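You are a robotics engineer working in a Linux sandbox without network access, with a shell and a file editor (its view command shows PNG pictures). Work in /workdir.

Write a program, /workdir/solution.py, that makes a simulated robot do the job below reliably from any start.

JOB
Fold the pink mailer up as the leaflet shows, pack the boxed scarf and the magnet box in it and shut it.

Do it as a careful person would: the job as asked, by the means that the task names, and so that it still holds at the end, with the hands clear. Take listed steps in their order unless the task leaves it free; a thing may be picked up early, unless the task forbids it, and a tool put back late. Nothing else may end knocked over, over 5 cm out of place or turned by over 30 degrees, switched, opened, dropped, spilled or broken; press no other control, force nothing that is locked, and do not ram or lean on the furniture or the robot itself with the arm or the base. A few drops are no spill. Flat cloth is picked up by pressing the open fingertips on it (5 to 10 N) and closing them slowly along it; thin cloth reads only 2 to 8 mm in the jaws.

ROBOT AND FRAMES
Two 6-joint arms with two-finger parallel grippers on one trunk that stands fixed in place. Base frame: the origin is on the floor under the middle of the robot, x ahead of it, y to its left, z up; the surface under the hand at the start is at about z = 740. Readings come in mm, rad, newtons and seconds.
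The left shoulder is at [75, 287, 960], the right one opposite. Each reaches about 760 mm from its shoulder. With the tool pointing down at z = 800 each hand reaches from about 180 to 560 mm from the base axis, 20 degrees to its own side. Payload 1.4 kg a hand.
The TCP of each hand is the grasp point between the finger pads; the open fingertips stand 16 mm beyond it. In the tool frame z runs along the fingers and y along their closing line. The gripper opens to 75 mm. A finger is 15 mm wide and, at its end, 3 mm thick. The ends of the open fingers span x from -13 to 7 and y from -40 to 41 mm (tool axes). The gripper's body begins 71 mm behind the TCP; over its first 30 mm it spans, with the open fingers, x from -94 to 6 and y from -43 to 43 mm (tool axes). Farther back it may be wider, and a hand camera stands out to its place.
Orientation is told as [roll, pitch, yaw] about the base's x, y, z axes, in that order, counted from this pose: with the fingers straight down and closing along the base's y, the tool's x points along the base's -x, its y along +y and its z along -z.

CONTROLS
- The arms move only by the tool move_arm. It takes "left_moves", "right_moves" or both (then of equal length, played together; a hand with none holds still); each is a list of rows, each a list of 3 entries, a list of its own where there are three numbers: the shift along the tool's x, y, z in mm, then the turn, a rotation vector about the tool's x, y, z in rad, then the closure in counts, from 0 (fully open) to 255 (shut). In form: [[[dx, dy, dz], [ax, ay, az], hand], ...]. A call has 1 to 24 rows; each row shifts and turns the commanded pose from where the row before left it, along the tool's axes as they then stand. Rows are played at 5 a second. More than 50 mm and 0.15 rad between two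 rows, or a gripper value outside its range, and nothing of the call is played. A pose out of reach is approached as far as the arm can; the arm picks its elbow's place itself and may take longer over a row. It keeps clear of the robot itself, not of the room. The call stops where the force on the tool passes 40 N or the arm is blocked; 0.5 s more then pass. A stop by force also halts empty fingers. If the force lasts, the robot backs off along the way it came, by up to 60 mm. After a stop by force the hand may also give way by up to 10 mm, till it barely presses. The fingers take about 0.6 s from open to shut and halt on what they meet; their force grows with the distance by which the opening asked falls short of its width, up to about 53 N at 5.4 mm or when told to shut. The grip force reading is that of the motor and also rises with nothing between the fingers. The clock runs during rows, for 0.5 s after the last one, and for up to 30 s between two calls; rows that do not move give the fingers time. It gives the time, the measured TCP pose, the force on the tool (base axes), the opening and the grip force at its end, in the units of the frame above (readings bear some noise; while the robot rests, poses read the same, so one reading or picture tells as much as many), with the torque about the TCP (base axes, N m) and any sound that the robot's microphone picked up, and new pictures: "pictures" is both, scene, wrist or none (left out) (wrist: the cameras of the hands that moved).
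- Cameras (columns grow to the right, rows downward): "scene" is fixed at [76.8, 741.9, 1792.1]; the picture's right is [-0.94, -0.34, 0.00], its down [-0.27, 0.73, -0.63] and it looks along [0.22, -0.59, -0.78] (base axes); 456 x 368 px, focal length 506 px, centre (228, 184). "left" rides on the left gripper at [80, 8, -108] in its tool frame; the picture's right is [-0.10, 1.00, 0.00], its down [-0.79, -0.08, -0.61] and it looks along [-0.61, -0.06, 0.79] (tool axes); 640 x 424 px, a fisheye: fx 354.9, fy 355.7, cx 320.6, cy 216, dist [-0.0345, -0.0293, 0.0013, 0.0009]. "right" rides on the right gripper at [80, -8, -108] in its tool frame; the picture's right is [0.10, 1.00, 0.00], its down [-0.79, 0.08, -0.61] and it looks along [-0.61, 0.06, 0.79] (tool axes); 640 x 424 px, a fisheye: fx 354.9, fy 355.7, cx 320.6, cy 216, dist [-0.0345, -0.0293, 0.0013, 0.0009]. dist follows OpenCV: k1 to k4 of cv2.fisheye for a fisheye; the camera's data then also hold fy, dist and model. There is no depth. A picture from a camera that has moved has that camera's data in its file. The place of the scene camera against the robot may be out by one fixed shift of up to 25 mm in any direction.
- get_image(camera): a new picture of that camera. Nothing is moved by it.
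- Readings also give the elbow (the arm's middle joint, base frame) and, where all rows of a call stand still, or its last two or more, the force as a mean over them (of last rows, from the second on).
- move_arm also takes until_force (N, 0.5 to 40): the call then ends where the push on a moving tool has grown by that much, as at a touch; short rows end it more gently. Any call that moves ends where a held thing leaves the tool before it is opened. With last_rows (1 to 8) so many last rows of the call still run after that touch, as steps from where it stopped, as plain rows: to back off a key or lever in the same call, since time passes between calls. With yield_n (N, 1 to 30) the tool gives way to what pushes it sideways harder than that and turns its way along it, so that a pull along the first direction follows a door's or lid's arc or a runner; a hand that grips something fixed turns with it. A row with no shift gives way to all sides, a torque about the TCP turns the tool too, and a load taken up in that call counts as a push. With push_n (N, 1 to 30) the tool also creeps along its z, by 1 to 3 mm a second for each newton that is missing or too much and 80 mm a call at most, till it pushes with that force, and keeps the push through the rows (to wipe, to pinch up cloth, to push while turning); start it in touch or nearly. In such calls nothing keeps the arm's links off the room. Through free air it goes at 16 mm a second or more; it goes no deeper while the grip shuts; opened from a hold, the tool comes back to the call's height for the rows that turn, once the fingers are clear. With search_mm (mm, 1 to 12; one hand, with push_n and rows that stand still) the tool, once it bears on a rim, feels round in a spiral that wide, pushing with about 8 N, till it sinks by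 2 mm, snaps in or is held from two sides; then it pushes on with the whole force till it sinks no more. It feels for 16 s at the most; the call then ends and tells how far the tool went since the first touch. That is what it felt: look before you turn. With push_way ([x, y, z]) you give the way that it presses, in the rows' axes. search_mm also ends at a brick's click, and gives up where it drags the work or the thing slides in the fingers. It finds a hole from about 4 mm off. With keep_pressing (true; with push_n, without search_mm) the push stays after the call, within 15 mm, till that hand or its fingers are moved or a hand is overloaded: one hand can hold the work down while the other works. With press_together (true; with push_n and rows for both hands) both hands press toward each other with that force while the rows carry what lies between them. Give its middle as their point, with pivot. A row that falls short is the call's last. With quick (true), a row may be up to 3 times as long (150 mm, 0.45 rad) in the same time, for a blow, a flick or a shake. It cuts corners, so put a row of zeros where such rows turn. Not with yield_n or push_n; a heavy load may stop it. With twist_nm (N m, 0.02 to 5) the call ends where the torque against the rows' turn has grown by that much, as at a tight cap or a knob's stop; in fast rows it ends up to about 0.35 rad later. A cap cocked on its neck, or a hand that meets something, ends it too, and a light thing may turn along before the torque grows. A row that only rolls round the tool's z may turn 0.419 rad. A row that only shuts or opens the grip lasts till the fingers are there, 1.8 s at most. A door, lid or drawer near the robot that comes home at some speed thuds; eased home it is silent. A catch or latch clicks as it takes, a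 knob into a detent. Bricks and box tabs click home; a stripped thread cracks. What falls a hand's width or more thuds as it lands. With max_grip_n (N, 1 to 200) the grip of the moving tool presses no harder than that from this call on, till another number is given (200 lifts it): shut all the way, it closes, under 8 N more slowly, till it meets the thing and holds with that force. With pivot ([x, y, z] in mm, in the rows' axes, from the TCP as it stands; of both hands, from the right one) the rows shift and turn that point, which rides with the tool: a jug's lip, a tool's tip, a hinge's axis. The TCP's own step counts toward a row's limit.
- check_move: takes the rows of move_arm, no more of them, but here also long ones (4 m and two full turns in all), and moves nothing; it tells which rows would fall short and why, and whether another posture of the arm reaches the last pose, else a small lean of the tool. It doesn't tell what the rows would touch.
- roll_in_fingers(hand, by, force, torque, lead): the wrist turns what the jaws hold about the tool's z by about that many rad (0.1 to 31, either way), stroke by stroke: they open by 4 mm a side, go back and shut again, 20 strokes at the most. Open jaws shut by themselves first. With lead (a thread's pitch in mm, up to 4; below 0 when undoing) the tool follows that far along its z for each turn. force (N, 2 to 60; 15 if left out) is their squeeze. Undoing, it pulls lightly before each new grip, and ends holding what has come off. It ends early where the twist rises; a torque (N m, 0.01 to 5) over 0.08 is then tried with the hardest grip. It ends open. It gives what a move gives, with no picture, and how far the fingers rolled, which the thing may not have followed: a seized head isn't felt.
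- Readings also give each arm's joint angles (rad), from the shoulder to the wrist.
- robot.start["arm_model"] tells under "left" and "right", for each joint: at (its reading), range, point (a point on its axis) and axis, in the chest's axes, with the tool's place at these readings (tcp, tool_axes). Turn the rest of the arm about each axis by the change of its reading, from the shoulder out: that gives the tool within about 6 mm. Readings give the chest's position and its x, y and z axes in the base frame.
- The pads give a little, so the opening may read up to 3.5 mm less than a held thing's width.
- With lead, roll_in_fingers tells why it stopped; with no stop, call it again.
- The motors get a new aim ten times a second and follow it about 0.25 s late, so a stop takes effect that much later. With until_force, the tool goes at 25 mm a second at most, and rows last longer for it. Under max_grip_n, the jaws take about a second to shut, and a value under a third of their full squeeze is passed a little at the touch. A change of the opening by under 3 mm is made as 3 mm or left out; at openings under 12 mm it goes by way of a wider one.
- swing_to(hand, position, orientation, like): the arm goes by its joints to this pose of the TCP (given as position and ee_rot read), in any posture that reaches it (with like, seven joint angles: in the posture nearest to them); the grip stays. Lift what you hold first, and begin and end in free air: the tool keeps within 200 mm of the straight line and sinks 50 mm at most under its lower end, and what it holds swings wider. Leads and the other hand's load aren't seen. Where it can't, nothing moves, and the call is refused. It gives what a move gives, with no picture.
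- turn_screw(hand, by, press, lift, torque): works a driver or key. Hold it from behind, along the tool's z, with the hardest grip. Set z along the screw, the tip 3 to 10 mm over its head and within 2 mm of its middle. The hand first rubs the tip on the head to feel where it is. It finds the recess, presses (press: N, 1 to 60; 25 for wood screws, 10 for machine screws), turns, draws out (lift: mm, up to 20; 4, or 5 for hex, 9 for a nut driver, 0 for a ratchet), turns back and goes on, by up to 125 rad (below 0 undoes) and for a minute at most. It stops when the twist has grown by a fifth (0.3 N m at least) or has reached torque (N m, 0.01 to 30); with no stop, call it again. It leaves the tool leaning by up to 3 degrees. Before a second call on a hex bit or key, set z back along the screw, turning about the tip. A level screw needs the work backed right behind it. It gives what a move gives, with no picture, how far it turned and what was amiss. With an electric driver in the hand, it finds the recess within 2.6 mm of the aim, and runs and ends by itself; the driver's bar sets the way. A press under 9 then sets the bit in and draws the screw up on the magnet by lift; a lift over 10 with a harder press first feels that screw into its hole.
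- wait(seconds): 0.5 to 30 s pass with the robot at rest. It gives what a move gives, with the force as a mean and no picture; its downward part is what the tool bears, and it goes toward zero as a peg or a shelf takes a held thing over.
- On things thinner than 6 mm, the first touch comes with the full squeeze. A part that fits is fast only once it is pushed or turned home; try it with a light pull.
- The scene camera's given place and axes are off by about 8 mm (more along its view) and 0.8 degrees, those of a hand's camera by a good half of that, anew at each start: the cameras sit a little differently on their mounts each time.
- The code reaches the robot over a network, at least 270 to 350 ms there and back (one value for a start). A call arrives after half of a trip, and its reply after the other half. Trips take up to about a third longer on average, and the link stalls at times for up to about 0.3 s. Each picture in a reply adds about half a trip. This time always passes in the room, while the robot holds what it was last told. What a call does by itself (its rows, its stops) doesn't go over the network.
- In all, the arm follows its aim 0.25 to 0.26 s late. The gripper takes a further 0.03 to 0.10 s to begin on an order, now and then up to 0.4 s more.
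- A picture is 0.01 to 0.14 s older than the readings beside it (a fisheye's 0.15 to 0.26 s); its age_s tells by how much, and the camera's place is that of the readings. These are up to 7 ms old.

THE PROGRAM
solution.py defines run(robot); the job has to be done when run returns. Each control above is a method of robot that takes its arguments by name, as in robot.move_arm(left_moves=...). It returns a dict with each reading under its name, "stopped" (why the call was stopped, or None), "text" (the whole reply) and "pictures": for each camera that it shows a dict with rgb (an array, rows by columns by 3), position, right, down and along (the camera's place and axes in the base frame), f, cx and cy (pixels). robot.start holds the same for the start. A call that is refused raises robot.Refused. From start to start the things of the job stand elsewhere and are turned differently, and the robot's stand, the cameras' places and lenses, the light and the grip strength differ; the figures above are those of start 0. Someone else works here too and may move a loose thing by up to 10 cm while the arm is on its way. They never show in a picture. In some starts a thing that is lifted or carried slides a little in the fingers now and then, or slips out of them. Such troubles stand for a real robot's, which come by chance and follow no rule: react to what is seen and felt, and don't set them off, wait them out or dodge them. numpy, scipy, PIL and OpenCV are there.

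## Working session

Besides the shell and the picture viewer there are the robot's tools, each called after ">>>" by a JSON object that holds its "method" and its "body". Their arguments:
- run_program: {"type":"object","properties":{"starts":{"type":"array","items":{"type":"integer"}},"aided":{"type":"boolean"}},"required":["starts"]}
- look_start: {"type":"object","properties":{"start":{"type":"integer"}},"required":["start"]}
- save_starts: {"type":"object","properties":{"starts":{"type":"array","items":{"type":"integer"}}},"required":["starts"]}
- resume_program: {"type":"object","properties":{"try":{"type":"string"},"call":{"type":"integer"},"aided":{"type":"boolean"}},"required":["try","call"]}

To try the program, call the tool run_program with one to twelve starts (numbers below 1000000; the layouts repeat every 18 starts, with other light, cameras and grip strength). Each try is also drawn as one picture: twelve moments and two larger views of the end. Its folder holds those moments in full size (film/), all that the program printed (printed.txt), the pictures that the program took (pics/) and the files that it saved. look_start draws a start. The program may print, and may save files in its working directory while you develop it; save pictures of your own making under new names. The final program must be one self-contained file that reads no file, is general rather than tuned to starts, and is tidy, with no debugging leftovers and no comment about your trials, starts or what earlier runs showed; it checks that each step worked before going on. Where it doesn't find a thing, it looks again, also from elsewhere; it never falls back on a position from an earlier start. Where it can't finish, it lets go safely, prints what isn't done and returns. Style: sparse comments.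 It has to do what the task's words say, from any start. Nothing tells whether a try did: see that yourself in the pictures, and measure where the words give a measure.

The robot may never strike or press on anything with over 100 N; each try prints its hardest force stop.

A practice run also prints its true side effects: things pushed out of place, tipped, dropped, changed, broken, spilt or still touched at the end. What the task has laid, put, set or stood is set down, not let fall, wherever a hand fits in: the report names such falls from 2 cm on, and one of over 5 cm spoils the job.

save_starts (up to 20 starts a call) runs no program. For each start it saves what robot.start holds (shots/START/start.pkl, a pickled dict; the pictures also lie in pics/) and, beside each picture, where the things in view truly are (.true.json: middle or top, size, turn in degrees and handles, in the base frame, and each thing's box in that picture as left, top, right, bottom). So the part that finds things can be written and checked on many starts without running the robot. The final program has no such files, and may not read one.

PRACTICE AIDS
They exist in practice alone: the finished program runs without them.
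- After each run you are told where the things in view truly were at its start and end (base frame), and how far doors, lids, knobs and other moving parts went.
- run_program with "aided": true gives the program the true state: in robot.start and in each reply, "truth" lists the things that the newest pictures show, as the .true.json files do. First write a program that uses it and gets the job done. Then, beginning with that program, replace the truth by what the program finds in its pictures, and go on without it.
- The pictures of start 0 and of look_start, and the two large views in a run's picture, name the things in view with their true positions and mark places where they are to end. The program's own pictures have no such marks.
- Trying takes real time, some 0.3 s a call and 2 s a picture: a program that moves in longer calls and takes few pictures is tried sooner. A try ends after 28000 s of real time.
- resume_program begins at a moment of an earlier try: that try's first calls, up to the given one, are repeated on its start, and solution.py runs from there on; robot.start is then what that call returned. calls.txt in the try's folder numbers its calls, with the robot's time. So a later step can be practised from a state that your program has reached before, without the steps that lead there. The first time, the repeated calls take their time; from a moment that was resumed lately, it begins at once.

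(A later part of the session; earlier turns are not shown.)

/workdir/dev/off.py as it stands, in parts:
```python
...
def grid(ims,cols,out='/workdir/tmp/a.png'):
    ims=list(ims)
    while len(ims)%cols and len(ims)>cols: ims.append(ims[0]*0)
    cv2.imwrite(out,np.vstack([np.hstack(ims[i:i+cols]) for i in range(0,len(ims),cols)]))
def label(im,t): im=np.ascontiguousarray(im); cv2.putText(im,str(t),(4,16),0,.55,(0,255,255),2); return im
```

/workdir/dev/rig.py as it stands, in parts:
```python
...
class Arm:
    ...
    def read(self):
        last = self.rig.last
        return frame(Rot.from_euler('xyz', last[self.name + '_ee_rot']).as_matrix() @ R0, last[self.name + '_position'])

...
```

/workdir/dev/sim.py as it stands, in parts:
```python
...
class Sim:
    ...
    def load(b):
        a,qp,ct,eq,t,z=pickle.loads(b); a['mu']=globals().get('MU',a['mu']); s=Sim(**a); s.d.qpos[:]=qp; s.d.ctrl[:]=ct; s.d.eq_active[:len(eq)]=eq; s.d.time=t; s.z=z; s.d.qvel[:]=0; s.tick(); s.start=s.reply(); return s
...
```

```bash
cd /workdir; sed -n 470,910p dev/job.py
```

```text
        self.follow(arm, PINCH, 2)
        arm.set_grip(0, rows=5, max_grip_n=16)
        self.note(arm, 'pinched', False)
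        if 6 < arm.opening < 12:
            self.mailer = self.mailer @ frame(p=(0, arm.s * (arm.tip()[1] - 84.7), 0))
            for force in (12, 20, 26):
                if 'click' not in self.heard and arm.tip()[2] > 7:
                    arm.press(force, rows=5)
                    self.note(arm, f'slid {force}', False)
        self.leave_wall(arm)
        self.drift = 8

    def over_ridge(self, arm, x, y, ahead, inward, opening, *mishaps):
        def at(z):
            return pose((x, y, z), ahead, inward, 180)
        arm.go(at(82), opening=opening, still=2)
        self.look(arm, *mishaps)
        arm.settle(at(72))

    def take_wall(self, arm, z, x=-12, ahead=27):
        def at(z):
            return astride(x, 84.7, z, ahead)
        for _ in range(3):
            arm.go(at(84), opening=34, still=2)
            self.look(arm)
            arm.settle(at(76), 1)
            arm.go(at(z), step=15, still=1)
            arm.set_grip(0, rows=4, max_grip_n=200)
            self.note(arm, 'wall held')
            if 6 < arm.opening < 14:
                return
            self.leave_wall(arm)
        raise Trouble('a side wall could not be gripped')

    def hold_wall(self, arm):
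        """Hold the box down by a finished side wall."""
        self.take_wall(arm, 32)
        for force in (6, 12):
            arm.press(force, rows=3)
        arm.press(17, rows=3, keep_pressing=True)
        self.note(arm, 'holding', False)

    def leave_wall(self, arm):
        arm.set_grip(28, rows=3, max_grip_n=200)
        arm.rise(24)
        T = arm.pose()
        arm.go(shifted(T, (-8, 0, 80 - apply(T, TIP)[2])), step=15, still=1)

    def lean_lid(self, arm):
        """Bend the lid back, to make room for the wrists over the box."""
        def at(lid):
            return pose(apply(flap('lid', 86, 0, lid), (80, 58, 3)), 46, 12, 170)
        arm.go(*[at(a) for a in span(25, -44, 6)], opening=0, step=12, still=3)
        self.note(arm, 'lid leant')
        arm.go(at(-15), at(20), astride(-12, 85, 90, 31))
        arm.expect(lid=(-17, 9), back=(86, 3))

    def find(self, arm, name, around, reach, hidden_ends=0):
        """The top of an item within reach of a point of the base frame, or None."""
        view = self.picture(arm)
        hidden = gripper_mask(view, arm.lens, arm.opening)
        U, edges = spot(view, arm.in_base() @ arm.lens, hidden, ITEMS[name], around, reach)
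        edges = edges[hidden_ends:]
        return U if edges.mean() + edges[0] > .45 and abs(U[2, 3] - around[2]) < 15 else None

    def search(self, name):
        arms = self.arms if name == 'boxed scarf' else self.arms[::-1]
        for x, y, z, camera in ((-95, 300, 220, 180), (-30, 400, 220, 130), (-120, 170, 220, 180), (0, 250, 150, 90)):
            for arm in arms:
                arm.go(pose((x, y, z), 15, 5, camera), opening=75, still=2)
                U = self.find(arm, name, apply(self.mailer, (30, 270 * arm.s, ITEMS[name][2])), 280)
                if U is not None:
                    return U
                self.park(arm)
        raise Trouble(f'the {name} is nowhere to be seen')

    def over_item(self, arm, name, U, up, out=0):
        """The tool across an item whose top is at U, its fingertips so far above the item's bottom."""
        V = arm.own(inv(self.mailer) @ U)
        bearing = (math.degrees(math.atan2(V[1, 0], V[0, 0])) - 35) % 180 + 35
        return frame(rz(bearing - 90), V[:3, 3]) @ carrying(0, out, up - ITEMS[name][2])

    def holds(self, arm, name):
        return abs(arm.opening - ITEMS[name][1]) < 5

    def grasp(self, arm, name, U, opening, lift):
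        arm.settle(self.over_item(arm, name, U, 30), 1, opening=opening)
        arm.go(self.over_item(arm, name, U, 4), step=9, still=2)
        arm.set_grip(0, rows=4, max_grip_n=30)
        self.note(arm, 'gripped')
        if self.holds(arm, name):
            self.gripped = self.picture(arm)
            arm.go(self.over_item(arm, name, U, 4 + lift), step=10, still=1)
        if self.holds(arm, name):
            self.carrier[name] = arm
            self.mind_load(arm, name)
            return True
        arm.set_grip(opening, max_grip_n=200)
        arm.rise(70)
        return False

    def mind_load(self, arm, name):
        """See how the item sits in the fingers; False if it is gone or has slid too far to be placed."""
        if not self.holds(arm, name):
            return False
        length, width, height = ITEMS[name]
        view, top = self.picture(arm), inv(pose((0, 0, 4 - height), 0, 12, 90))
        move = slippage(self.gripped, view, arm.lens, gripper_mask(view, arm.lens, arm.opening), top, ITEMS[name])
        arm.load = [apply(top @ move, corners((width, length + 5, height), 5))]
        arm.slip = top @ move @ inv(top)
        self.note(arm, f'load {move[:3, 3]} {move[2, 1]:.2f}', False)
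        return abs(move[1, 3]) < 26 and abs(move[2, 1]) < .2

    def pick(self, name):
        """Take an item off the table, following it if it is moved; gives the arm, or None."""
        U = self.search(name)
        arm = self.left if apply(inv(self.mailer), U[:3, 3])[1] > 0 else self.right
        for up, out in ((105, 25), (44, 0), (44, 0), (44, 0), (44, 0)):
            arm.settle(self.over_item(arm, name, U, up, out), 1, near=4, opening=75)
            before, U = U, self.find(arm, name, vec(*U[:2, 3], TABLE + ITEMS[name][2]), 130)
            if U is None:
                arm.rise(70)
                return None
            if not out and np.linalg.norm(U[:2, 3] - before[:2, 3]) < 9:
                break
        return arm if self.grasp(arm, name, U, 75, 16) else None

    def carry(self, arm, name):
        """Bring the item over the box; False if it does not stay in the fingers well enough."""
        arm.go(shifted(arm.pose(), (0, max(215 - arm.tip()[1], 0), 0)), carrying(4, 215, 22), carrying(4, 200, 92), still=1)
        if not self.mind_load(arm, name):
            return False
        arm.go(*[carrying(4, y, 92) @ inv(arm.slip) for y in (190, 0)], still=2)
        if not self.mind_load(arm, name):
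            return False
        if not self.look(arm):
            self.inspect(arm.other)
            self.park(arm.other)
        arm.settle(carrying(4, 0, 84) @ inv(arm.slip), 1)
        return True

    def lower(self, arm, name, level):
        """Lower the item into the box; whether it came to bear on this level."""
        T = carrying(4, 0, level + 10) @ inv(arm.slip)
        arm.go(T, step=14, still=1)
        arm.press(4, rows=5)
        self.note(arm, 'down')
        return self.holds(arm, name) and arm.tip()[2] < apply(T, TIP)[2] + 4

    def put_back(self, arm, name):
        """Set the item down beside the box, to be taken afresh."""
        x, y, _ = arm.tip()
        if y < 170:
            arm.rise(12)
            arm.go(carrying(x, y, 120), carrying(4, 215, 120), step=20)
        arm.go(carrying(4, 235, 50), step=20, still=1)
        for _ in range(2):
            arm.press(7, rows=10)
        self.note(arm, 'put back')
        del self.carrier[name]

    def release(self, arm, name):
        arm.set_grip(ITEMS[name][1] + 7, rows=3, max_grip_n=200)
        arm.load = []
        arm.rise(12)
        arm.go(shifted(arm.pose(), (0, 0, max(90 - arm.tip()[2], 0))), step=15)

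    def find_inside(self, arm, name, level):
        arm.go(carrying(0, -5, 108), opening=75, still=2)
        self.look(arm)
        length, _, height = ITEMS[name]
        return self.find(arm, name, apply(self.mailer, (4, 0, level + height)), 50, hidden_ends=int(length > 100))

    def lies_clear(self, name, U, slack):
        """Whether the item leaves room for the lid's wings and its tuck flap."""
        return (abs(apply(inv(self.mailer) @ U, corners(ITEMS[name]))[:, :2] - (4, 0)) < vec(39, 66.5) + slack).all()

    def pack(self, name, level):
        landed = False
        for tries in range(7):
            arm = self.carrier.get(name)
            U = self.find_inside(arm, name, level) if arm else None
            done = landed if U is None else self.lies_clear(name, U, tries)
            if arm and (done or U is None):
                arm.go(carrying(0, 150, 110))
                self.park(arm)
            if done:
                return
            if U is None:
                arm = self.pick(name)
            elif not self.grasp(arm, name, U, ITEMS[name][1] + 14, 7):
                arm = None
            landed = bool(arm) and (U is not None or self.carry(arm, name)) and self.lower(arm, name, level)
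            if arm:
                if not landed and self.holds(arm, name):
                    self.put_back(arm, name)
                self.release(arm, name)
        raise Trouble(f'the {name} could not be packed')

    def pack_scarf(self):
        x, y = self.mailer[:2, 3]
        if abs(y) > 62 or x > LID_X + 22 or abs(self.mailer[1, 0]) > .14:
            arm = self.slide(np.clip(y, -50, 50))
            self.leave_wall(arm)
            self.inspect(arm)
            self.park(arm)
        self.pack('boxed scarf', CARD)

    def pack_magnets(self):
        self.pack('magnet box', CARD + ITEMS['boxed scarf'][2])

    def slide(self, y):
        """Slide the box by one wall to where both hands reach it and let it settle flat; gives the arm that holds it."""
        arm = self.left if self.mailer[1, 3] > 0 else self.right
        here, self.mailer = self.mailer, frame(p=[LID_X, y, TABLE])
        self.park(arm.other)
        path, self.mailer = between(here, self.mailer, 70), here
        self.steady(arm)
        for self.mailer in path:
            arm.go(astride(-32, 85, 46, 37), step=12)
        arm.settle(astride(-32, 85, 46, 37), 1)
        arm.set_grip(18, rows=4)
        arm.set_grip(0, rows=4)
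        self.note(arm, 'slid', False)
        self.drift = 15
        return arm

    def steady(self, arm):
        """Grip a side wall at its front end, clear of the lid's wing."""
        arm.go(astride(-45, 135, 105, 33))
        self.take_wall(arm, 46, -32, 37)

    def start_wing(self, arm):
        """Pinch the wing and give it a first fold, bringing the lid upright on the way."""
        def at(lid, wing):
            return flap_pinch(flap('wingL', 89, lid, wing), 62, 30, 48)

        def first(share=0, away=0):
            now, upright = vec(self.angles['lid'], arm.angle('wing')), vec(-4, max(arm.angle('wing'), 0))
            R = at(-4, max(arm.angle('wing'), -5))[:3, :3]
            return frame(R, at(*now + share * (upright - now))[:3, 3] - R[:, 2] * away)
        arm.go(first(0, 75), first(0, 50), opening=50, still=2)
        self.look(arm)
        arm.go(first(), step=12, still=1)
        arm.go(*[first(t) for t in np.linspace(0, 1, 9)], opening=np.linspace(24, 0, 9), still=2, max_grip_n=25)
        self.note(arm, 'clamped')
        arm.go(*[at(-4, wing) for wing in span(max(arm.angle('wing'), 0), 80, 6)], still=1)
        self.note(arm, 'wing')
        arm.go(*[at(-4, wing) for wing in span(80, 42, 8)], still=1)
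        T = at(-4, 42)
        arm.set_grip(30, max_grip_n=200)
        arm.go(shifted(T, -T[:3, 2] * 55), step=15, still=1)
        arm.expect(wing=(40, 12), lid=(-3, 7))
        self.look(arm, dict(wing=0))

    def crease_wing(self, arm, last):
        """Swing the wing in with the near finger and squeeze it flat against the lid, which the far finger backs."""
        def at(wing, away=0):
            c, s = cs(wing)
            opening = 32 * s + np.interp(wing, (100, 170), (14, 2))
            inward = np.interp(wing, (45, 90, 170), (0, 8, 2))
            T = tool((68, WING_Y + 32 * c - inward + away, 32 * s + 1), vec(-cs(56)[0], -cs(56)[1], 0), vec(-1, 1, 0),
                     TIP - [0, opening / 2, 0])
            return flap('lid', 89, 0, self.angles['lid']) @ T, opening

        def swing(*wings, **how):
            poses, openings = zip(*map(at, wings))
            arm.go(*poses, opening=openings, **how)
        first = min(arm.angle('wing'), 80)
        arm.go(at(first, 65)[0], at(first, 40)[0], opening=at(first)[1], still=2)
        self.look(arm)
        arm.settle(at(first, 22)[0], 1)
        swing(*span(first, 100, 8), step=10, still=1)
        self.note(arm, 'creased 100')
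        swing(*span(100, last, 8), step=10, still=2)
        self.note(arm, 'creased 170')
        self.robot.wait(seconds=4)
        swing(*span(last, 122, 12))
        arm.go(at(90, 22)[0], at(90, 60)[0], opening=at(90)[1], step=12, still=1)
        arm.expect(wing=(92, 12), lid=(self.angles['lid'], 6))
        self.inspect(arm, dict(wing=first))

    def fold_wing(self, arm):
        self.inspect(arm)
        for last in (163, 168, 170, 170, 170):
            if arm.angle('wing') < 28:
                self.start_wing(arm)
            if 28 <= arm.angle('wing') < 87:
                self.crease_wing(arm, last)
        if arm.angle('wing') < 87:
            raise Trouble('a wing of the lid would not stay folded')

    def fold_flaps(self):
        self.lead = arm = self.slide(0)
        self.fold_wing(arm.other)
        self.steady(arm.other)
        self.leave_wall(arm)
        self.fold_wing(arm)
        self.fold_tuck(arm)
        self.park(arm)
        self.leave_wall(arm.other)

    def fold_tuck(self, arm):
        """Pinch the tuck flap and give it a light fold: it has to stay springy to hold the lid shut."""
        def at(lid, tuck):
            return flap_pinch(flap('tuck', 89, lid, tuck), 28, 44, 52)
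        for _ in range(4):
            if self.angles['tuck'] > 38:
                return
            T = at(self.angles['lid'], self.angles['tuck'])
            arm.go(shifted(T, -T[:3, 2] * 55), opening=50, still=2)
            self.look(arm)
            lid, first = self.angles['lid'], self.angles['tuck']
            arm.go(at(lid, first), step=12, still=1)
            arm.set_grip(0, rows=4, max_grip_n=200)
            self.note(arm, 'tuck held', False)
            arm.go(*[at(np.interp(t, (first + 20, 95), (lid, -14)), t) for t in span(first, 95, 6)], still=2)
            self.note(arm, 'tuck')
            arm.go(*[at(np.interp(t, (50, 95), (0, -14)), t) for t in span(95, 50, 6)], still=1)
            T = at(0, 50)
            arm.set_grip(36)
            arm.go(shifted(T, -T[:3, 2] * 55), step=15, still=1)
            arm.expect(tuck=(48, 12), lid=(-3, 7))
            self.look(arm, dict(tuck=5))
        raise Trouble('the tuck flap would not fold')

    def hold_ridge(self, arm):
        """Press the box down by the outer edge of a side wall, where the lid and its wing pass clear."""
        arm.go(pose((-18, 150, 100), 16, 24, 180), opening=6)
        self.over_ridge(arm, -8, 89, 16, 24, 6)
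        for force in (5, 11, 17):
            arm.press(force, rows=5 if force < 9 else 3)
        arm.press(22, rows=4, keep_pressing=True)
        self.note(arm, 'ridge')

    def leave_ridge(self, arm):
        arm.rise(20)
        arm.go(shifted(arm.pose(), (-15, 50, 25)))
        self.park(arm)

    def tuck_in(self, arm):
        """The near finger pushes the tuck flap in while the far one brings the lid down."""
        def fork(lid, tuck, off=(0, 0, 0)):
            """The pose and the opening that put one fingertip on the flap and the other on the lid."""
            P = apply(flap('tuck', 89, lid, tuck), (np.interp(lid, (56, 69), (40, 27)), -32, -1.5))
            L = flap('lid', 89, 0, lid)
            opening = np.clip((apply(inv(L), P)[2] + 1.5) / -(L[:3, 2] @ forked(P, 0)[:3, 1]), 30, 72)
            return forked(P + off, -opening / 2), opening

        def bring(A, B, off):
            poses, openings = zip(*[fork(*k, off) for k in np.linspace(A, B, 6)])
            arm.go(*poses, opening=openings, step=6)
            if B[0] > 30:
                arm.settle(poses[-1], 2, near=2)
            self.note(arm, f'fork {B[0]:.0f} {B[1]:.0f} off {arm.tip() - apply(poses[-1], TIP)}', B[0] > 50)
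        T, opening = fork(self.angles['lid'], self.angles['tuck'], (0, 0, 25))
        arm.go(shifted(T, (0, 130, 25)), shifted(T, (0, 50, 0)), opening=opening, still=2)
        self.look(arm)
        lid, first, off = self.angles['lid'], self.angles['tuck'], np.zeros(3)
        arm.go(T)
        arm.settle(fork(lid, first, (0, 0, 7))[0], 1)
        path = [(lid, first), (lid + 8, 82), (44, 90)] if lid < 30 else [(lid, first), (44, 90)]
        for A, B in zip(path, path[1:]):
            bring(A, B, off)
        bring(path[-1], POISED, off)
        for again in range(3):
            arm.expect(lid=(POISED[0] + 2, 6), tuck=(POISED[1] - 5, 10))
            self.drift, before = 8, self.mailer @ arm.own(fork(*POISED)[0])
            self.look(arm.other)
            short = sum(POISED) - self.angles['lid'] - self.angles['tuck']
            if short < 3 and (again or np.linalg.norm((self.mailer @ arm.own(fork(*POISED)[0]) - before)[:3, 3]) < 3):
                break
            off[0] = min(off[0] + max(short, 0) / 4, 6)
            bring(POISED, POISED, off)
        for A, B in zip(TUCKING, TUCKING[1:]):
            bring(A, B, off)

    def press_lid(self, arm, force):
        """The far finger takes the lid the rest of the way down and keeps it there a while."""
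        arm.go(*[forked(point, 32) for point in LOWER], opening=64, step=6, still=1)
        self.note(arm, 'lowered')
        arm.press(force, rows=8)
        self.note(arm, 'home')
        self.robot.wait(seconds=10)
        arm.rise(20)
        arm.go(forked((-40, 20, 125), 32), forked((-40, 70, 140), 32), still=1)
        arm.expect(lid=(86, 8), tuck=(90, 8), back=(89, 3), front=(89, 3))

    def shut(self):
        arm = self.lead
        for force in (10, 14, 14, 18):
            self.hold_ridge(arm.other)
            if self.angles['lid'] < 62:
                self.tuck_in(arm)
            else:
                arm.go(forked((2, 70, 140), 32), forked((2, -25, 115), 32), opening=64)
            self.press_lid(arm, force)
            self.park(arm)
            self.leave_ridge(arm.other)
            self.robot.wait(seconds=5)
            self.inspect(arm, dict(lid=72, tuck=95), dict(lid=48, tuck=55))
            self.park(arm)
            if self.angles['lid'] > 82:
                return
        raise Trouble('the lid would not stay shut')

    def steps(self):
        return {'find the mailer': self.survey,
                'raise the back wall': self.back_wall,
                'raise the front wall': self.front_wall,
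                'fold the ears in': self.first_ears,
                'roll up one side': self.first_side,
                'roll up the other side': self.second_side,
                'pack the boxed scarf': self.pack_scarf,
                'pack the magnet box': self.pack_magnets,
                'fold the wings and the tuck flap': self.fold_flaps,
                'shut the lid': self.shut}

    def attempt(self, name, step):
        """Do a step; after trouble let go, look at things afresh and begin it again."""
        mishaps = (Trouble, self.robot.Refused, ValueError, cv2.error)
        offsets = [arm.offset for arm in self.arms]
        for again in range(3):
            try:
                if again:
                    self.left.offset, self.right.offset = offsets
                    self.doubt(10)
                    self.take_stock()
                step()
                return True
            except mishaps as trouble:
                print(f'Trying to {name}: {trouble}')
            try:
                self.withdraw()
            except mishaps as trouble:
                print(f'Bringing the hands clear: {trouble}')
        return False
```

```bash
cd /workdir; cat dev/kin.py dev/cam.py dev/model.py; cat dev/off.py tmp/edlib.py; cat tmp/e3.py tmp/e4.py
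```

```text
import math
import re
import numpy as np
import cv2
from scipy.optimize import least_squares
from scipy.spatial.transform import Rotation as Rot

R0 = np.diag([-1.0, 1.0, -1.0])
SIDE = {'left': 1, 'right': -1}
LIMITS = np.array([[-2.583, 3.019], [-1.536, 2.059], [0.035, 3.054],
                   [-1.536, 1.536], [0.035, 3.107], [-2.059, 2.059]])
FORE, FORE_UP = math.hypot(245, 60), math.atan2(60, 245)


def vec(*a):
    return np.array(a, float)


def unit(v):
    return np.asarray(v, float) / np.linalg.norm(v)


def rm(v):
    return cv2.Rodrigues(np.asarray(v, float))[0]


def rv(R):
    return Rot.from_matrix(R).as_rotvec()


def rx(deg):
    return rm([math.radians(deg), 0, 0])


def ry(deg):
    return rm([0, math.radians(deg), 0])


def rz(deg):
    return rm([0, 0, math.radians(deg)])


def frame(R=np.eye(3), p=(0, 0, 0)):
    T = np.eye(4)
    T[:3, :3], T[:3, 3] = R, p
    return T


def inv(T):
    return frame(T[:3, :3].T, -T[:3, :3].T @ T[:3, 3])


def apply(T, pts):
    return np.asarray(pts, float) @ T[:3, :3].T + T[:3, 3]


def links(hand, q):
    """Shoulder, elbow, wrist and wrist-centre points and the tool's pose at these joint angles."""
    s = SIDE[hand]
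    R = rm([0, 0, -s * q[0]])
    shoulder = vec(60, 300 * s, 960) + R @ [20, 0, 0]
    R = R @ rm([0, q[1], 0])
    elbow = shoulder + R @ [0, 0, 264]
    R = R @ rm([0, q[2] - math.pi / 2, 0])
    wrist = elbow + R @ [245, 0, 60]
    R = R @ rm([0, q[3], 0])
    centre = wrist + R @ [74, 0, 0]
    R = R @ rm([0, 0, s * (q[4] - math.pi / 2)]) @ rm([-s * q[5], 0, 0]) @ ry(90)
    return shoulder, elbow, wrist, centre, frame(R, centre + R @ [44, 0, 166.3])


def joints(hand, T):
    """Joint angles for a tool pose and their least distance from a limit (below 0: out of reach)."""
    s = SIDE[hand]
    R = T[:3, :3]
    w = T[:3, 3] - R @ [44, 0, 166.3] - [60, 300 * s, 960]
    az = math.atan2(w[1], w[0])
    L = rm([0, 0, -az]) @ R
    z = L[:, 2]
    pitch = math.atan2(-z[2], z[0])
    yaw = math.asin(np.clip(z[1], -1, 1))
    x = (rm([0, pitch, 0]) @ rm([0, 0, yaw])).T @ L[:, 0]
    roll = math.atan2(x[1], -x[2])
    r = math.hypot(w[0], w[1]) - 20 - 74 * math.cos(pitch)
    h = w[2] + 74 * math.sin(pitch)
    d = math.hypot(r, h)
    c = (d * d - 264 ** 2 - FORE ** 2) / (2 * 264 * FORE)
    bend = math.acos(np.clip(c, -1, 1))
    q1 = math.atan2(r, h) - math.atan2(FORE * math.sin(bend), 264 + FORE * math.cos(bend))
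    q2 = bend + FORE_UP
    q = vec(-s * az, q1, q2, pitch - q1 - q2 + math.pi / 2, math.pi / 2 + s * yaw, -s * roll)
    slack = min((q - LIMITS[:, 0]).min(), (LIMITS[:, 1] - q).min(), (508 - d) / 100)
    return q, slack


class View:
    """A picture with its lens and its place as the robot reads it."""

    def __init__(self, pic):
        self.rgb = np.asarray(pic['rgb'])
        self.f = vec(pic['f'], pic.get('fy', pic['f']))
        self.c = vec(pic['cx'], pic['cy'])
        self.dist = pic.get('dist') if pic.get('model') == 'fisheye' else None
        u, _, vt = np.linalg.svd(np.c_[pic['right'], pic['down'], pic['along']])
        self.pose = frame(u @ vt, pic['position'])

    def bend(self, t):
        k, u = self.dist, t * t
        return t * (1 + u * (k[0] + u * (k[1] + u * (k[2] + u * k[3]))))

    def project(self, p):
        if self.dist is None:
            return p[..., :2] / np.maximum(p[..., 2:], 1) * self.f + self.c
        r = np.hypot(p[..., 0], p[..., 1]) + 1e-9
        t = np.minimum(np.arctan2(r, p[..., 2]), 1.45)
        return p[..., :2] * (self.bend(t) / r)[..., None] * self.f + self.c

    def rays(self, px):
        m = (np.asarray(px, float) - self.c) / self.f
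        if self.dist is None:
            d = np.concatenate([m, np.ones_like(m[..., :1])], -1)
            return d / np.linalg.norm(d, axis=-1, keepdims=True)
        r = np.hypot(m[..., 0], m[..., 1]) + 1e-9
        grid = np.linspace(0, 1.45, 600)
        t = np.interp(r, self.bend(grid), grid)
        return np.concatenate([m * (np.sin(t) / r)[..., None], np.cos(t)[..., None]], -1)


# The mailer's die line in its own frame: origin under the middle of the floor panel, x toward the lid.
CARD = 2.7
TABLE = 740.0
WALL_X, WALL_Y, WALL_H, TOP_W, INNER_H = 54.0, 88.0, 61.3, 7.0, 58.4
EAR_Y, WING_Y, LID_L, TUCK_L = 85.3, 77.5, 104.4, 54.3


def die_line():
    """name: (parent, point on the crease, crease axis, outline); a third number 1 starts a cut edge."""
    notch = [(-114.3 + 10.5 * math.sin(a), -10.5 * math.cos(a), 1) for a in np.linspace(0, math.pi, 7)]
    corner = [(259, 71.6, 1), (266.5, 67.3, 1), (272, 61, 1), (274, 55, 1)]
    panels = {
        'floor': (None, (0, 0), (1, 0), [(-54, -88, 0), (54, -88, 0), (54, 88, 0), (-54, 88, 0)]),
        'front': ('floor', (-54, 0), (0, 1),
                  [(-54, -85.3, 0), (-54, 85.3, 0), (-114.3, 85.3, 1)] + notch[::-1] + [(-114.3, -85.3, 0)]),
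        'back': ('floor', (54, 0), (0, -1), [(54, -85.3, 0), (115.3, -85.3, 0), (115.3, 85.3, 0), (54, 85.3, 0)]),
        'lid': ('back', (115.3, 0), (0, -1), [(115.3, -77.5, 0), (219.7, -77.5, 0), (219.7, 77.5, 0), (115.3, 77.5, 0)]),
        'tuck': ('lid', (219.7, 0), (0, -1),
                 [(219.7, -72.3, 1)] + [(x, -y, c) for x, y, c in corner] + corner[::-1] + [(219.7, 72.3, 0)])}
    half = {
        'fear': ('front', 85.3, [(-57, 85.3, 1), (-57, 130.5, 1), (-61, 134.5, 1), (-96.5, 134.5, 1), (-110.8, 110, 1),
                                 (-112.5, 85.3, 0)]),
        'bear': ('back', 85.3, [(57, 85.3, 1), (57, 130.5, 1), (61, 134.5, 1), (97.2, 134.5, 1), (111.3, 110, 1),
                                (112.8, 85.3, 0)]),
        'outer': ('floor', 88, [(-55.3, 88, 1), (-55.3, 149.3, 0), (55.3, 149.3, 1), (55.3, 88, 0)]),
        'top': ('outer', 149.3, [(-51.4, 149.3, 1), (-51.1, 156.3, 0), (51.1, 156.3, 1), (51.4, 149.3, 0)]),
        'inner': ('top', 156.3, [(-51.1, 156.3, 1), (-48.3, 214.7, 1), (-39, 214.7, 0), (-17, 214.7, 1), (17, 214.7, 0),
                                 (39, 214.7, 1), (48.3, 214.7, 1), (51.1, 156.3, 0)]),
        'wing': ('lid', 77.5, [(117.3, 77.5, 0), (119.7, 88.3, 1), (125.2, 98.6, 1), (136, 110.5, 1), (149.4, 121, 1),
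                               (161.8, 128.7, 1), (194.5, 128.7, 1), (212.6, 77.5, 0)])}
    for s in (1, -1):
        for name, (parent, y, outline) in half.items():
            panels[part(name, s)] = (part(parent, s) if parent in half else parent, (0, s * y), (s, 0),
                                     [(a, s * b, c) for a, b, c in outline])
    return panels


def part(name, s):
    return name + ('L' if s > 0 else 'R')


PANELS = die_line()
CREASES = [n for n in PANELS if n != 'floor']


def fold(angles):
    """Each panel's move from the flat blank to these crease angles (degrees)."""
    out = {'floor': np.eye(4)}
    for name in CREASES:
        parent, at, axis, _ = PANELS[name]
        R, p = rm(vec(*axis, 0) * math.radians(angles.get(name, 0))), vec(*at, CARD / 2)
        out[name] = out[parent] @ frame(R, p - R @ p)
    return out
# offline: load the program's parts without the replica
for _f in ('kin','cam','model','eye','rig','job','dev'): exec(compile(open(f'/workdir/dev/{_f}.py').read(),_f,'exec'))
def shots(run): return pickle.load(open(f'/workdir/runs/{run}/shots.pkl','rb'))
def grid(ims,cols,out='/workdir/tmp/a.png'):
    ims=list(ims)
    while len(ims)%cols and len(ims)>cols: ims.append(ims[0]*0)
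    cv2.imwrite(out,np.vstack([np.hstack(ims[i:i+cols]) for i in range(0,len(ims),cols)]))
def label(im,t): im=np.ascontiguousarray(im); cv2.putText(im,str(t),(4,16),0,.55,(0,255,255),2); return im
import re
def sub(s, old, new):
    assert s.count(old) == 1, (s.count(old), old)
    return s.replace(old, new)
def method(s, name, new):
    m = re.search(r'    def ' + name + r'\(.*?(?=\n    def |\n\n\n|\Z)', s, re.S)
    assert m, name
    return s[:m.start()] + new.strip('\n') + '\n' + s[m.end():] if new else s[:m.start()] + s[m.end() + 1:]
def rd(f): return open(f'/workdir/dev/{f}.py').read()
def wr(f, s): open(f'/workdir/dev/{f}.py', 'w').write(s)
import sys,os
os.environ['OMP_NUM_THREADS']=os.environ['OPENBLAS_NUM_THREADS']='1'
exec(open('/workdir/dev/off.py').read()); cv2.setNumThreads(1)
if sys.argv[1]!='new': exec(open(sys.argv[1]).read())
res=[]
for r in sorted(glob.glob('/workdir/runs/043_*')):
    name=r.split('/')[-1]; S=[z for z in shots(name) if 'fit' in z and z['by'][-1]!='carry']
    if len(S)>30: S=S[int(sys.argv[3])::int(sys.argv[4])]
    for z in S:
        v=View(z['pic']); spread=vec(*z['spread'].values()); spread=np.minimum(np.hypot(spread,WANDER),np.maximum(spread,4*WANDER))
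        s=SIDE[z['arm']]; hid=gripper_mask(v,z['lens'],z['opening'])
        gs=[{**z['prior'],**{(c if c in PANELS else part(c,s)):a for c,a in m.items()}} for m in ({},*z['mishaps'])]
        f=max((perceive(v,hid,z['camera'],vec(*g.values()),max(z['drift'],5 if z['n']>12 else 15),spread) for g in gs),key=lambda f:f['score'])
        A=dict(zip(CREASES,f['angles']))
        res.append(dict(run=name,n=z['n'],by=z['by'][-1],ratio=f['hits'].sum()/f['shown'].sum(),err={k:A[k]-t for k,t in z['fresh'].items()},cam=f['camera'],old=z['fit']['camera']))
pickle.dump(res,open(sys.argv[2],'wb'))
import pickle,sys,numpy as np,collections
R={f:pickle.load(open(f,'rb')) for f in sys.argv[1:]}
for f,res in R.items():
    e=np.array([abs(v) for r in res for v in r['err'].values()]); q=np.array([r['ratio'] for r in res])
    print(f,len(res),'ratio',np.percentile(q,[0,1,5,50]).round(2),'err',e.mean().round(3),[(t,int((e>t).sum())) for t in (3,5,8,12,20)],'of',len(e))
a,b=list(R.values())[:2]
for x,y in zip(a,b):
    d=np.linalg.norm(x['cam'][:3,3]-y['cam'][:3,3]); bad={k:(round(v),round(y['err'][k])) for k,v in x['err'].items() if abs(abs(v)-abs(y['err'][k]))>5}
    if d>3 or bad: print(x['run'][-2:],x['n'],x['by'],f"{x['ratio']:.2f} {y['ratio']:.2f} d{d:.0f}",bad)
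```

```bash
cd /workdir; ls shots | tr '\n' ' '; ls shots/0 shots/0/pics; cat runs/044_start39/out.txt | head -40; ls tmp | tr '\n' ' '
```

```text
0 1 10 11 12 13 14 15 16 17 2 3 4 5 6 7 8 9 shots/0:
pics
start.pkl

shots/0/pics:
000_left.json
000_left.png
000_left.true.json
000_right.json
000_right.png
000_right.true.json
000_scene.json
000_scene.png
000_scene.true.json
locate [150.   -1.5] -7 M [431.0, 20.0] 0 tilt 0
   ! 4 left hand out of reach, approached as far as the arm can: row 7 (row 7: the arm would meet the robot's body; short by 6.0 mm and 0.0 rad)
   ! 4 right hand out of reach, approached as far as the arm can: row 7 (row 7: the arm would meet the robot's body; short by 31.0 mm and 0.052 rad)
   ! 7 left hand out of reach, approached as far as the arm can: row 1 (row 1: the arm would meet the robot's body; short by 16.0 mm and 0.035 rad)
   ! 7 right hand out of reach, approached as far as the arm can: row 1 (row 1: the arm would meet the robot's body; short by 29.0 mm and 0.07 rad)
 10 l look 0/7 NOTFOUND tip [ -7.4 119.4 130.6] moved [0. 0. 0.]  M [431.0, 20.0] 0 tilt 0 est [150.  -2.] -7
=== RAISED Trouble('the mailer is not where it was') ['survey', 'calibrate', 'calibrate', 'see']
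Trying to find the mailer: the mailer is not where it was
=== WITHDRAW 10  M [431.0, 20.0] 0 tilt 0
   ! 14 right hand out of reach, approached as far as the arm can: row 3 (row 3: the arm would meet the robot's body; short by 3.0 mm and 0.017 rad)
   ! 16 left hand out of reach, approached as far as the arm can: row 3 (row 3: the arm would meet the robot's body; short by 17.0 mm and 0.087 rad)
   ! 17 left hand out of reach, approached as far as the arm can: row 1 (row 1: the arm would meet the robot's body; short by 15.0 mm and 0.087 rad)
 18 l look 0/9 NOTFOUND tip [-27.3 165.1 142.9] moved [0. 0. 0.]  M [431.0, 20.0] 0 tilt 0 est [150.  -2.] -7
   ! 19 left hand out of reach, approached as far as the arm can: row 1 (row 1: the arm would meet the robot's body; short by 18.0 mm and 0.087 rad)
 20 l look 0/7 NOTFOUND tip [-27.5 165.2 142.8] moved [0. 0. 0.]  M [431.0, 20.0] 0 tilt 0 est [150.  -2.] -7
locate [-112.7 -223.3] -31 M [431.0, 20.0] 0 tilt 0
   ! 24 left hand out of reach, approached as far as the arm can: row 7 (row 7: the arm would meet the robot's body; short by 11.0 mm and 0.017 rad)
 25 l look 0/0 NOTFOUND tip [-39.6 281.8 169.5] moved [0. 0. 0.]  M [431.0, 20.0] 0 tilt 0 est [-113. -223.] -31
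Trying to find the mailer: the mailer is not to be seen
=== WITHDRAW 25  M [431.0, 20.0] 0 tilt 0
   ! 29 left hand out of reach, approached as far as the arm can: row 1 (row 1: the arm would meet the robot's body; short by 16.0 mm and 0.105 rad)
   ! 30 right hand out of reach, approached as far as the arm can: row 1 (row 1: the arm would meet the robot's body; short by 4.0 mm and 0.0 rad)
   ! 31 right hand out of reach, approached as far as the arm can: row 8 (row 8: the arm would meet the robot's body; short by 14.0 mm and 0.035 rad)
   ! 32 left hand out of reach, approached as far as the arm can: row 1 (row 1: the arm would meet the robot's body; short by 25.0 mm and 0.052 rad)
 33 l look 0/21 NOTFOUND tip [-41.5 284.9 187.9] moved [0. 0. 0.]  M [431.0, 20.0] 0 tilt 0 est [-113. -223.] -31
   ! 34 left hand out of reach, approached as far as the arm can: row 1 (row 1: the arm would meet the robot's body; short by 19.0 mm and 0.105 rad)
 35 l look 0/21 NOTFOUND tip [-41.6 284.9 188.1] moved [0. 0. 0.]  M [431.0, 20.0] 0 tilt 0 est [-113. -223.] -31
locate [-251.2   34.6] 3 M [431.0, 20.0] 0 tilt 0
Trying to find the mailer: the left arm does not reach [-70. 150. 190.]
=== WITHDRAW 38  M [431.0, 20.0] 0 tilt 0
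   ! 44 right hand out of reach, approached as far as the arm can: row 15 (row 15: the arm would meet the robot's body; short by 4.0 mm and 0.0 rad)
=== GAVE UP find the mailer
a.png a.txt b.png b.txt ba.py c.txt c1.py c2.py c3.py c4.py c5.py carry.pkl cl.sh col.py con.py d.txt d1.py d2.py dbg.py dev_old.py e1.py e2.py e3.py e4.py ed1.py ed2.py edlib.py ev.pkl ev.py ev2.py eye_043.py film_a.pkl film_b.pkl film_c.pkl film_d.pkl film_g14.pkl film_g30.pkl fing.py foot.py fr.py h.py hand.py job_024.py job_036.py job_039.py job_042.py job_043.py job_carry.py job_pre43.py kin.py kp.py l.sh lg.sh mv.py nf.py o.sh o1.txt o2.txt ov.py pl.py poses003.pkl q.py r1.py r_new.pkl r_old.pkl reach.py reg.txt rig_036.py rig_039.py rig_043.py rig_pre43.py s1.py s2.py scenes0.png scenes1.png seq.py sim_039.py slip.py sp.py st.pkl st.py st2.pkl st_a_first_ears.pkl st_a_first_side.pkl st_a_fold_flaps.pkl st_a_pack_magnets.pkl st_a_pack_scarf.pkl st_a_s_b90.pkl st_a_s_back.pkl st_a_s_bear.pkl st_a_s_blift.pkl st_a_s_bover.pkl st_a_s_bwedge.pkl st_a_s_centre.pkl st_a_s_crease.pkl st_a_s_ears1.pkl st_a_s_ears2.pkl st_a_s_f90.pkl st_a_s_fear.pkl st_a_s_flift.pkl st_a_s_fover.pkl st_a_s_front.pkl st_a_s_in.pkl st_a_s_lower.pkl st_a_s_nudge.pkl st_a_s_pack.pkl st_a_s_seat.pkl st_a_s_shut.pkl st_a_s_side.pkl st_a_s_side1.pkl st_a_s_side2.pkl st_a_s_slide.pkl st_a_s_square.pkl st_a_s_survey.pkl st_a_s_tuck.pkl st_a_s_wing.pkl st_a_s_wing1.pkl st_a_s_wing2.pkl st_a_s_wings.pkl st_a_second_side.pkl st_a_shut.pkl st_b_s_back.pkl st_b_s_centre.pkl st_b_s_crease.pkl st_b_s_ears1.pkl st_b_s_ears2.pkl st_b_s_fear.pkl st_b_s_flift.pkl st_b_s_fover.pkl st_b_s_front.pkl st_b_s_in.pkl st_b_s_lower.pkl st_b_s_nudge.pkl st_b_s_pack.pkl st_b_s_seat.pkl st_b_s_shut.pkl st_b_s_side1.pkl st_b_s_side2.pkl st_b_s_square.pkl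 st_b_s_survey.pkl st_b_s_tuck.pkl st_b_s_wings.pkl st_c_first_ears.pkl st_c_first_side.pkl st_c_fold_flaps.pkl st_c_pack_magnets.pkl st_c_pack_scarf.pkl st_c_s_back.pkl st_c_s_centre.pkl st_c_s_crease.pkl st_c_s_ears1.pkl st_c_s_ears2.pkl st_c_s_fover.pkl st_c_s_front.pkl st_c_s_in.pkl st_c_s_lower.pkl st_c_s_nudge.pkl st_c_s_pack.pkl st_c_s_seat.pkl st_c_s_shut.pkl st_c_s_side1.pkl st_c_s_side2.pkl st_c_s_square.pkl st_c_s_survey.pkl st_c_s_tuck.pkl st_c_s_wing1.pkl st_c_s_wing2.pkl st_c_s_wings.pkl st_c_second_side.pkl st_c_shut.pkl st_d_s_back.pkl st_d_s_centre.pkl st_d_s_crease.pkl st_d_s_ears1.pkl st_d_s_ears2.pkl st_d_s_fover.pkl st_d_s_front.pkl st_d_s_in.pkl st_d_s_lower.pkl st_d_s_nudge.pkl st_d_s_pack.pkl st_d_s_seat.pkl st_d_s_shut.pkl st_d_s_side1.pkl st_d_s_side2.pkl st_d_s_square.pkl st_d_s_survey.pkl st_d_s_tuck.pkl st_d_s_wings.pkl st_g14_s_bear.pkl st_g14_s_blift.pkl st_g30_s_bear.pkl st_g30_s_blift.pkl strips.pkl sw.py t.py t1.py t2.py t3.py t4.py t5.py t6.py t7.py v.sh v1.py v2.py v3.py x9_old.py 
```

>>> {"method": "save_starts", "body": {"starts": [39,32,100,101,102,103,104,105,106,107,108,109,110,111,112,113,114,115,116,117]}}

```text
shots/39: start.pkl, pics/000_scene.true.json, pics/000_right.true.json, pics/000_left.true.json
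shots/32: start.pkl, pics/000_scene.true.json, pics/000_right.true.json, pics/000_left.true.json
shots/100: start.pkl, pics/000_scene.true.json, pics/000_right.true.json, pics/000_left.true.json
shots/101: start.pkl, pics/000_scene.true.json, pics/000_right.true.json, pics/000_left.true.json
shots/102: start.pkl, pics/000_scene.true.json, pics/000_right.true.json, pics/000_left.true.json
shots/103: start.pkl, pics/000_scene.true.json, pics/000_right.true.json, pics/000_left.true.json
shots/104: start.pkl, pics/000_scene.true.json, pics/000_right.true.json, pics/000_left.true.json
shots/105: start.pkl, pics/000_scene.true.json, pics/000_right.true.json, pics/000_left.true.json
shots/106: start.pkl, pics/000_scene.true.json, pics/000_right.true.json, pics/000_left.true.json
shots/107: start.pkl, pics/000_scene.true.json, pics/000_right.true.json, pics/000_left.true.json
shots/108: start.pkl, pics/000_scene.true.json, pics/000_right.true.json, pics/000_left.true.json
shots/109: start.pkl, pics/000_scene.true.json, pics/000_right.true.json, pics/000_left.true.json
shots/110: start.pkl, pics/000_scene.true.json, pics/000_right.true.json, pics/000_left.true.json
shots/111: start.pkl, pics/000_scene.true.json, pics/000_right.true.json, pics/000_left.true.json
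shots/112: start.pkl, pics/000_scene.true.json, pics/000_right.true.json, pics/000_left.true.json
shots/113: start.pkl, pics/000_scene.true.json, pics/000_right.true.json, pics/000_left.true.json
shots/114: start.pkl, pics/000_scene.true.json, pics/000_right.true.json, pics/000_left.true.json
shots/115: start.pkl, pics/000_scene.true.json, pics/000_right.true.json, pics/000_left.true.json
shots/116: start.pkl, pics/000_scene.true.json, pics/000_right.true.json, pics/000_left.true.json
shots/117: start.pkl, pics/000_scene.true.json, pics/000_right.true.json, pics/000_left.true.json
```

>>> {"method": "save_starts", "body": {"starts": [118,119,120,121,122,123,124,125,126,127,128,129,130,131,132,133,134,135,136,137]}}

```text
shots/118: start.pkl, pics/000_scene.true.json, pics/000_right.true.json, pics/000_left.true.json
shots/119: start.pkl, pics/000_scene.true.json, pics/000_right.true.json, pics/000_left.true.json
shots/120: start.pkl, pics/000_scene.true.json, pics/000_right.true.json, pics/000_left.true.json
shots/121: start.pkl, pics/000_scene.true.json, pics/000_right.true.json, pics/000_left.true.json
shots/122: start.pkl, pics/000_scene.true.json, pics/000_right.true.json, pics/000_left.true.json
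shots/123: start.pkl, pics/000_scene.true.json, pics/000_right.true.json, pics/000_left.true.json
shots/124: start.pkl, pics/000_scene.true.json, pics/000_right.true.json, pics/000_left.true.json
shots/125: start.pkl, pics/000_scene.true.json, pics/000_right.true.json, pics/000_left.true.json
shots/126: start.pkl, pics/000_scene.true.json, pics/000_right.true.json, pics/000_left.true.json
shots/127: start.pkl, pics/000_scene.true.json, pics/000_right.true.json, pics/000_left.true.json
shots/128: start.pkl, pics/000_scene.true.json, pics/000_right.true.json, pics/000_left.true.json
shots/129: start.pkl, pics/000_scene.true.json, pics/000_right.true.json, pics/000_left.true.json
shots/130: start.pkl, pics/000_scene.true.json, pics/000_right.true.json, pics/000_left.true.json
shots/131: start.pkl, pics/000_scene.true.json, pics/000_right.true.json, pics/000_left.true.json
shots/132: start.pkl, pics/000_scene.true.json, pics/000_right.true.json, pics/000_left.true.json
shots/133: start.pkl, pics/000_scene.true.json, pics/000_right.true.json, pics/000_left.true.json
shots/134: start.pkl, pics/000_scene.true.json, pics/000_right.true.json, pics/000_left.true.json
shots/135: start.pkl, pics/000_scene.true.json, pics/000_right.true.json, pics/000_left.true.json
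shots/136: start.pkl, pics/000_scene.true.json, pics/000_right.true.json, pics/000_left.true.json
shots/137: start.pkl, pics/000_scene.true.json, pics/000_right.true.json, pics/000_left.true.json
```

>>> {"method": "save_starts", "body": {"starts": [138,139,140,141,142,143,144,145,146,147,148,149,150,151,152,153,154,155,156,157]}}

```text
shots/138: start.pkl, pics/000_scene.true.json, pics/000_right.true.json, pics/000_left.true.json
shots/139: start.pkl, pics/000_scene.true.json, pics/000_right.true.json, pics/000_left.true.json
shots/140: start.pkl, pics/000_scene.true.json, pics/000_right.true.json, pics/000_left.true.json
shots/141: start.pkl, pics/000_scene.true.json, pics/000_right.true.json, pics/000_left.true.json
shots/142: start.pkl, pics/000_scene.true.json, pics/000_right.true.json, pics/000_left.true.json
shots/143: start.pkl, pics/000_scene.true.json, pics/000_right.true.json, pics/000_left.true.json
shots/144: start.pkl, pics/000_scene.true.json, pics/000_right.true.json, pics/000_left.true.json
shots/145: start.pkl, pics/000_scene.true.json, pics/000_right.true.json, pics/000_left.true.json
shots/146: start.pkl, pics/000_scene.true.json, pics/000_right.true.json, pics/000_left.true.json
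shots/147: start.pkl, pics/000_scene.true.json, pics/000_right.true.json, pics/000_left.true.json
shots/148: start.pkl, pics/000_scene.true.json, pics/000_right.true.json, pics/000_left.true.json
shots/149: start.pkl, pics/000_scene.true.json, pics/000_right.true.json, pics/000_left.true.json
shots/150: start.pkl, pics/000_scene.true.json, pics/000_right.true.json, pics/000_left.true.json
shots/151: start.pkl, pics/000_scene.true.json, pics/000_right.true.json, pics/000_left.true.json
shots/152: start.pkl, pics/000_scene.true.json, pics/000_right.true.json, pics/000_left.true.json
shots/153: start.pkl, pics/000_scene.true.json, pics/000_right.true.json, pics/000_left.true.json
shots/154: start.pkl, pics/000_scene.true.json, pics/000_right.true.json, pics/000_left.true.json
shots/155: start.pkl, pics/000_scene.true.json, pics/000_right.true.json, pics/000_left.true.json
shots/156: start.pkl, pics/000_scene.true.json, pics/000_right.true.json, pics/000_left.true.json
shots/157: start.pkl, pics/000_scene.true.json, pics/000_right.true.json, pics/000_left.true.json
```

```bash
cd /workdir; cat shots/39/pics/000_scene.true.json | head -c 2500; echo; cat > tmp/s3.py <<'E'
exec(open('/workdir/dev/off.py').read())
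ims=[]
for n in [39,32]+list(range(100,158)):
    st=pickle.load(open(f'/workdir/shots/{n}/start.pkl','rb'))
    ims.append(label(cv2.resize(st['pictures']['left']['rgb'][...,::-1],(200,132),interpolation=cv2.INTER_AREA),n))
grid(ims,8)
E
python tmp/s3.py
```

```text
{"time_s": 0.0, "things": [{"name": "pink mailer", "centre": [431.0, 20.0, 741.0], "size": [176.0, 108.0, 3.0], "yaw": -90.0, "tilt": 0, "foot_top_z": [740.0, 743.0], "box": [221, 155, 278, 213]}, {"name": "boxed scarf", "centre": [455.0, 356.0, 749.0], "size": [120.0, 54.0, 18.0], "yaw": -77.0, "tilt": 0, "foot_top_z": [740.0, 758.0], "box": [193, 274, 224, 340]}, {"name": "pink mailer inside", "top": [435.0, 20.0, 743.0], "size": [132.0, 81.0], "yaw": -90.0}, {"name": "magnet box", "centre": [462.0, -308.0, 748.0], "size": [72.0, 46.0, 16.0], "yaw": -95.0, "tilt": 0, "foot_top_z": [740.0, 756.0], "box": [249, 93, 270, 113]}, {"name": "pink mailer left front ear", "centre": [348.0, 129.0, 741.0], "handles": [[352.0, 147.0, 741.0]], "moves": "turns", "axis": [1.0, 0.0, 0.0], "pivot": [346.0, 105.0, 741.0], "now": -0.0, "shut_open": [90.0, 0.0], "box": [268, 212, 295, 233]}, {"name": "pink mailer right front ear", "centre": [348.0, -89.0, 741.0], "handles": [[352.0, -107.0, 741.0]], "moves": "turns", "axis": [-1.0, 0.0, 0.0], "pivot": [346.0, -65.0, 741.0], "now": -0.0, "shut_open": [90.0, 0.0], "box": [279, 149, 302, 165]}, {"name": "pink mailer left outer wall", "centre": [431.0, 139.0, 741.0], "moves": "turns", "axis": [1.0, 0.0, 0.0], "pivot": [431.0, 108.0, 741.0], "now": -0.0, "shut_open": [90.0, 0.0], "box": [215, 206, 269, 235]}, {"name": "pink mailer left wall top", "centre": [431.0, 173.0, 741.0], "moves": "turns", "axis": [1.0, 0.0, 0.0], "pivot": [431.0, 169.0, 741.0], "now": 0.0, "shut_open": [90.0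, 0.0], "box": [216, 226, 264, 236]}, {"name": "pink mailer front wall", "centre": [347.0, 20.0, 741.0], "moves": "turns", "axis": [0.0, 1.0, 0.0], "pivot": [377.0, 20.0, 741.0], "now": 0.0, "shut_open": [90.0, 0.0], "box": [269, 162, 302, 216]}, {"name": "pink mailer left inner wall", "centre": [431.0, 206.0, 741.0], "handles": [[431.0, 228.0, 741.0]], "moves": "turns", "axis": [1.0, 0.0, 0.0], "pivot": [431.0, 176.0, 741.0], "now": 0.0, "shut_open": [90.0, 0.0], "box": [211, 229, 263, 260]}, {"name": "pink mailer right outer wall", "centre": [431.0, -99.0, 741.0], "moves": "turns", "axis": [-1.0, 0.0, 0.0], "pivot": [431.0, -68.0, 741.0], "now": -0.0, "shut_open": [90.0, 0.0], "box": [236, 140, 281, 161]}, {"name": "pink mailer right wall top", "centre": [431.0, -133.0, 741.0], "moves": "turns", "axis": [-1.0, 0.0, 0.0], "pivot": [431.0, -129.0, 741.0], "now": 0.0, "shut_open": [90.0, 0.0], "box": [242, 139, 280, 145]}, {"name": "pink mailer right i
```

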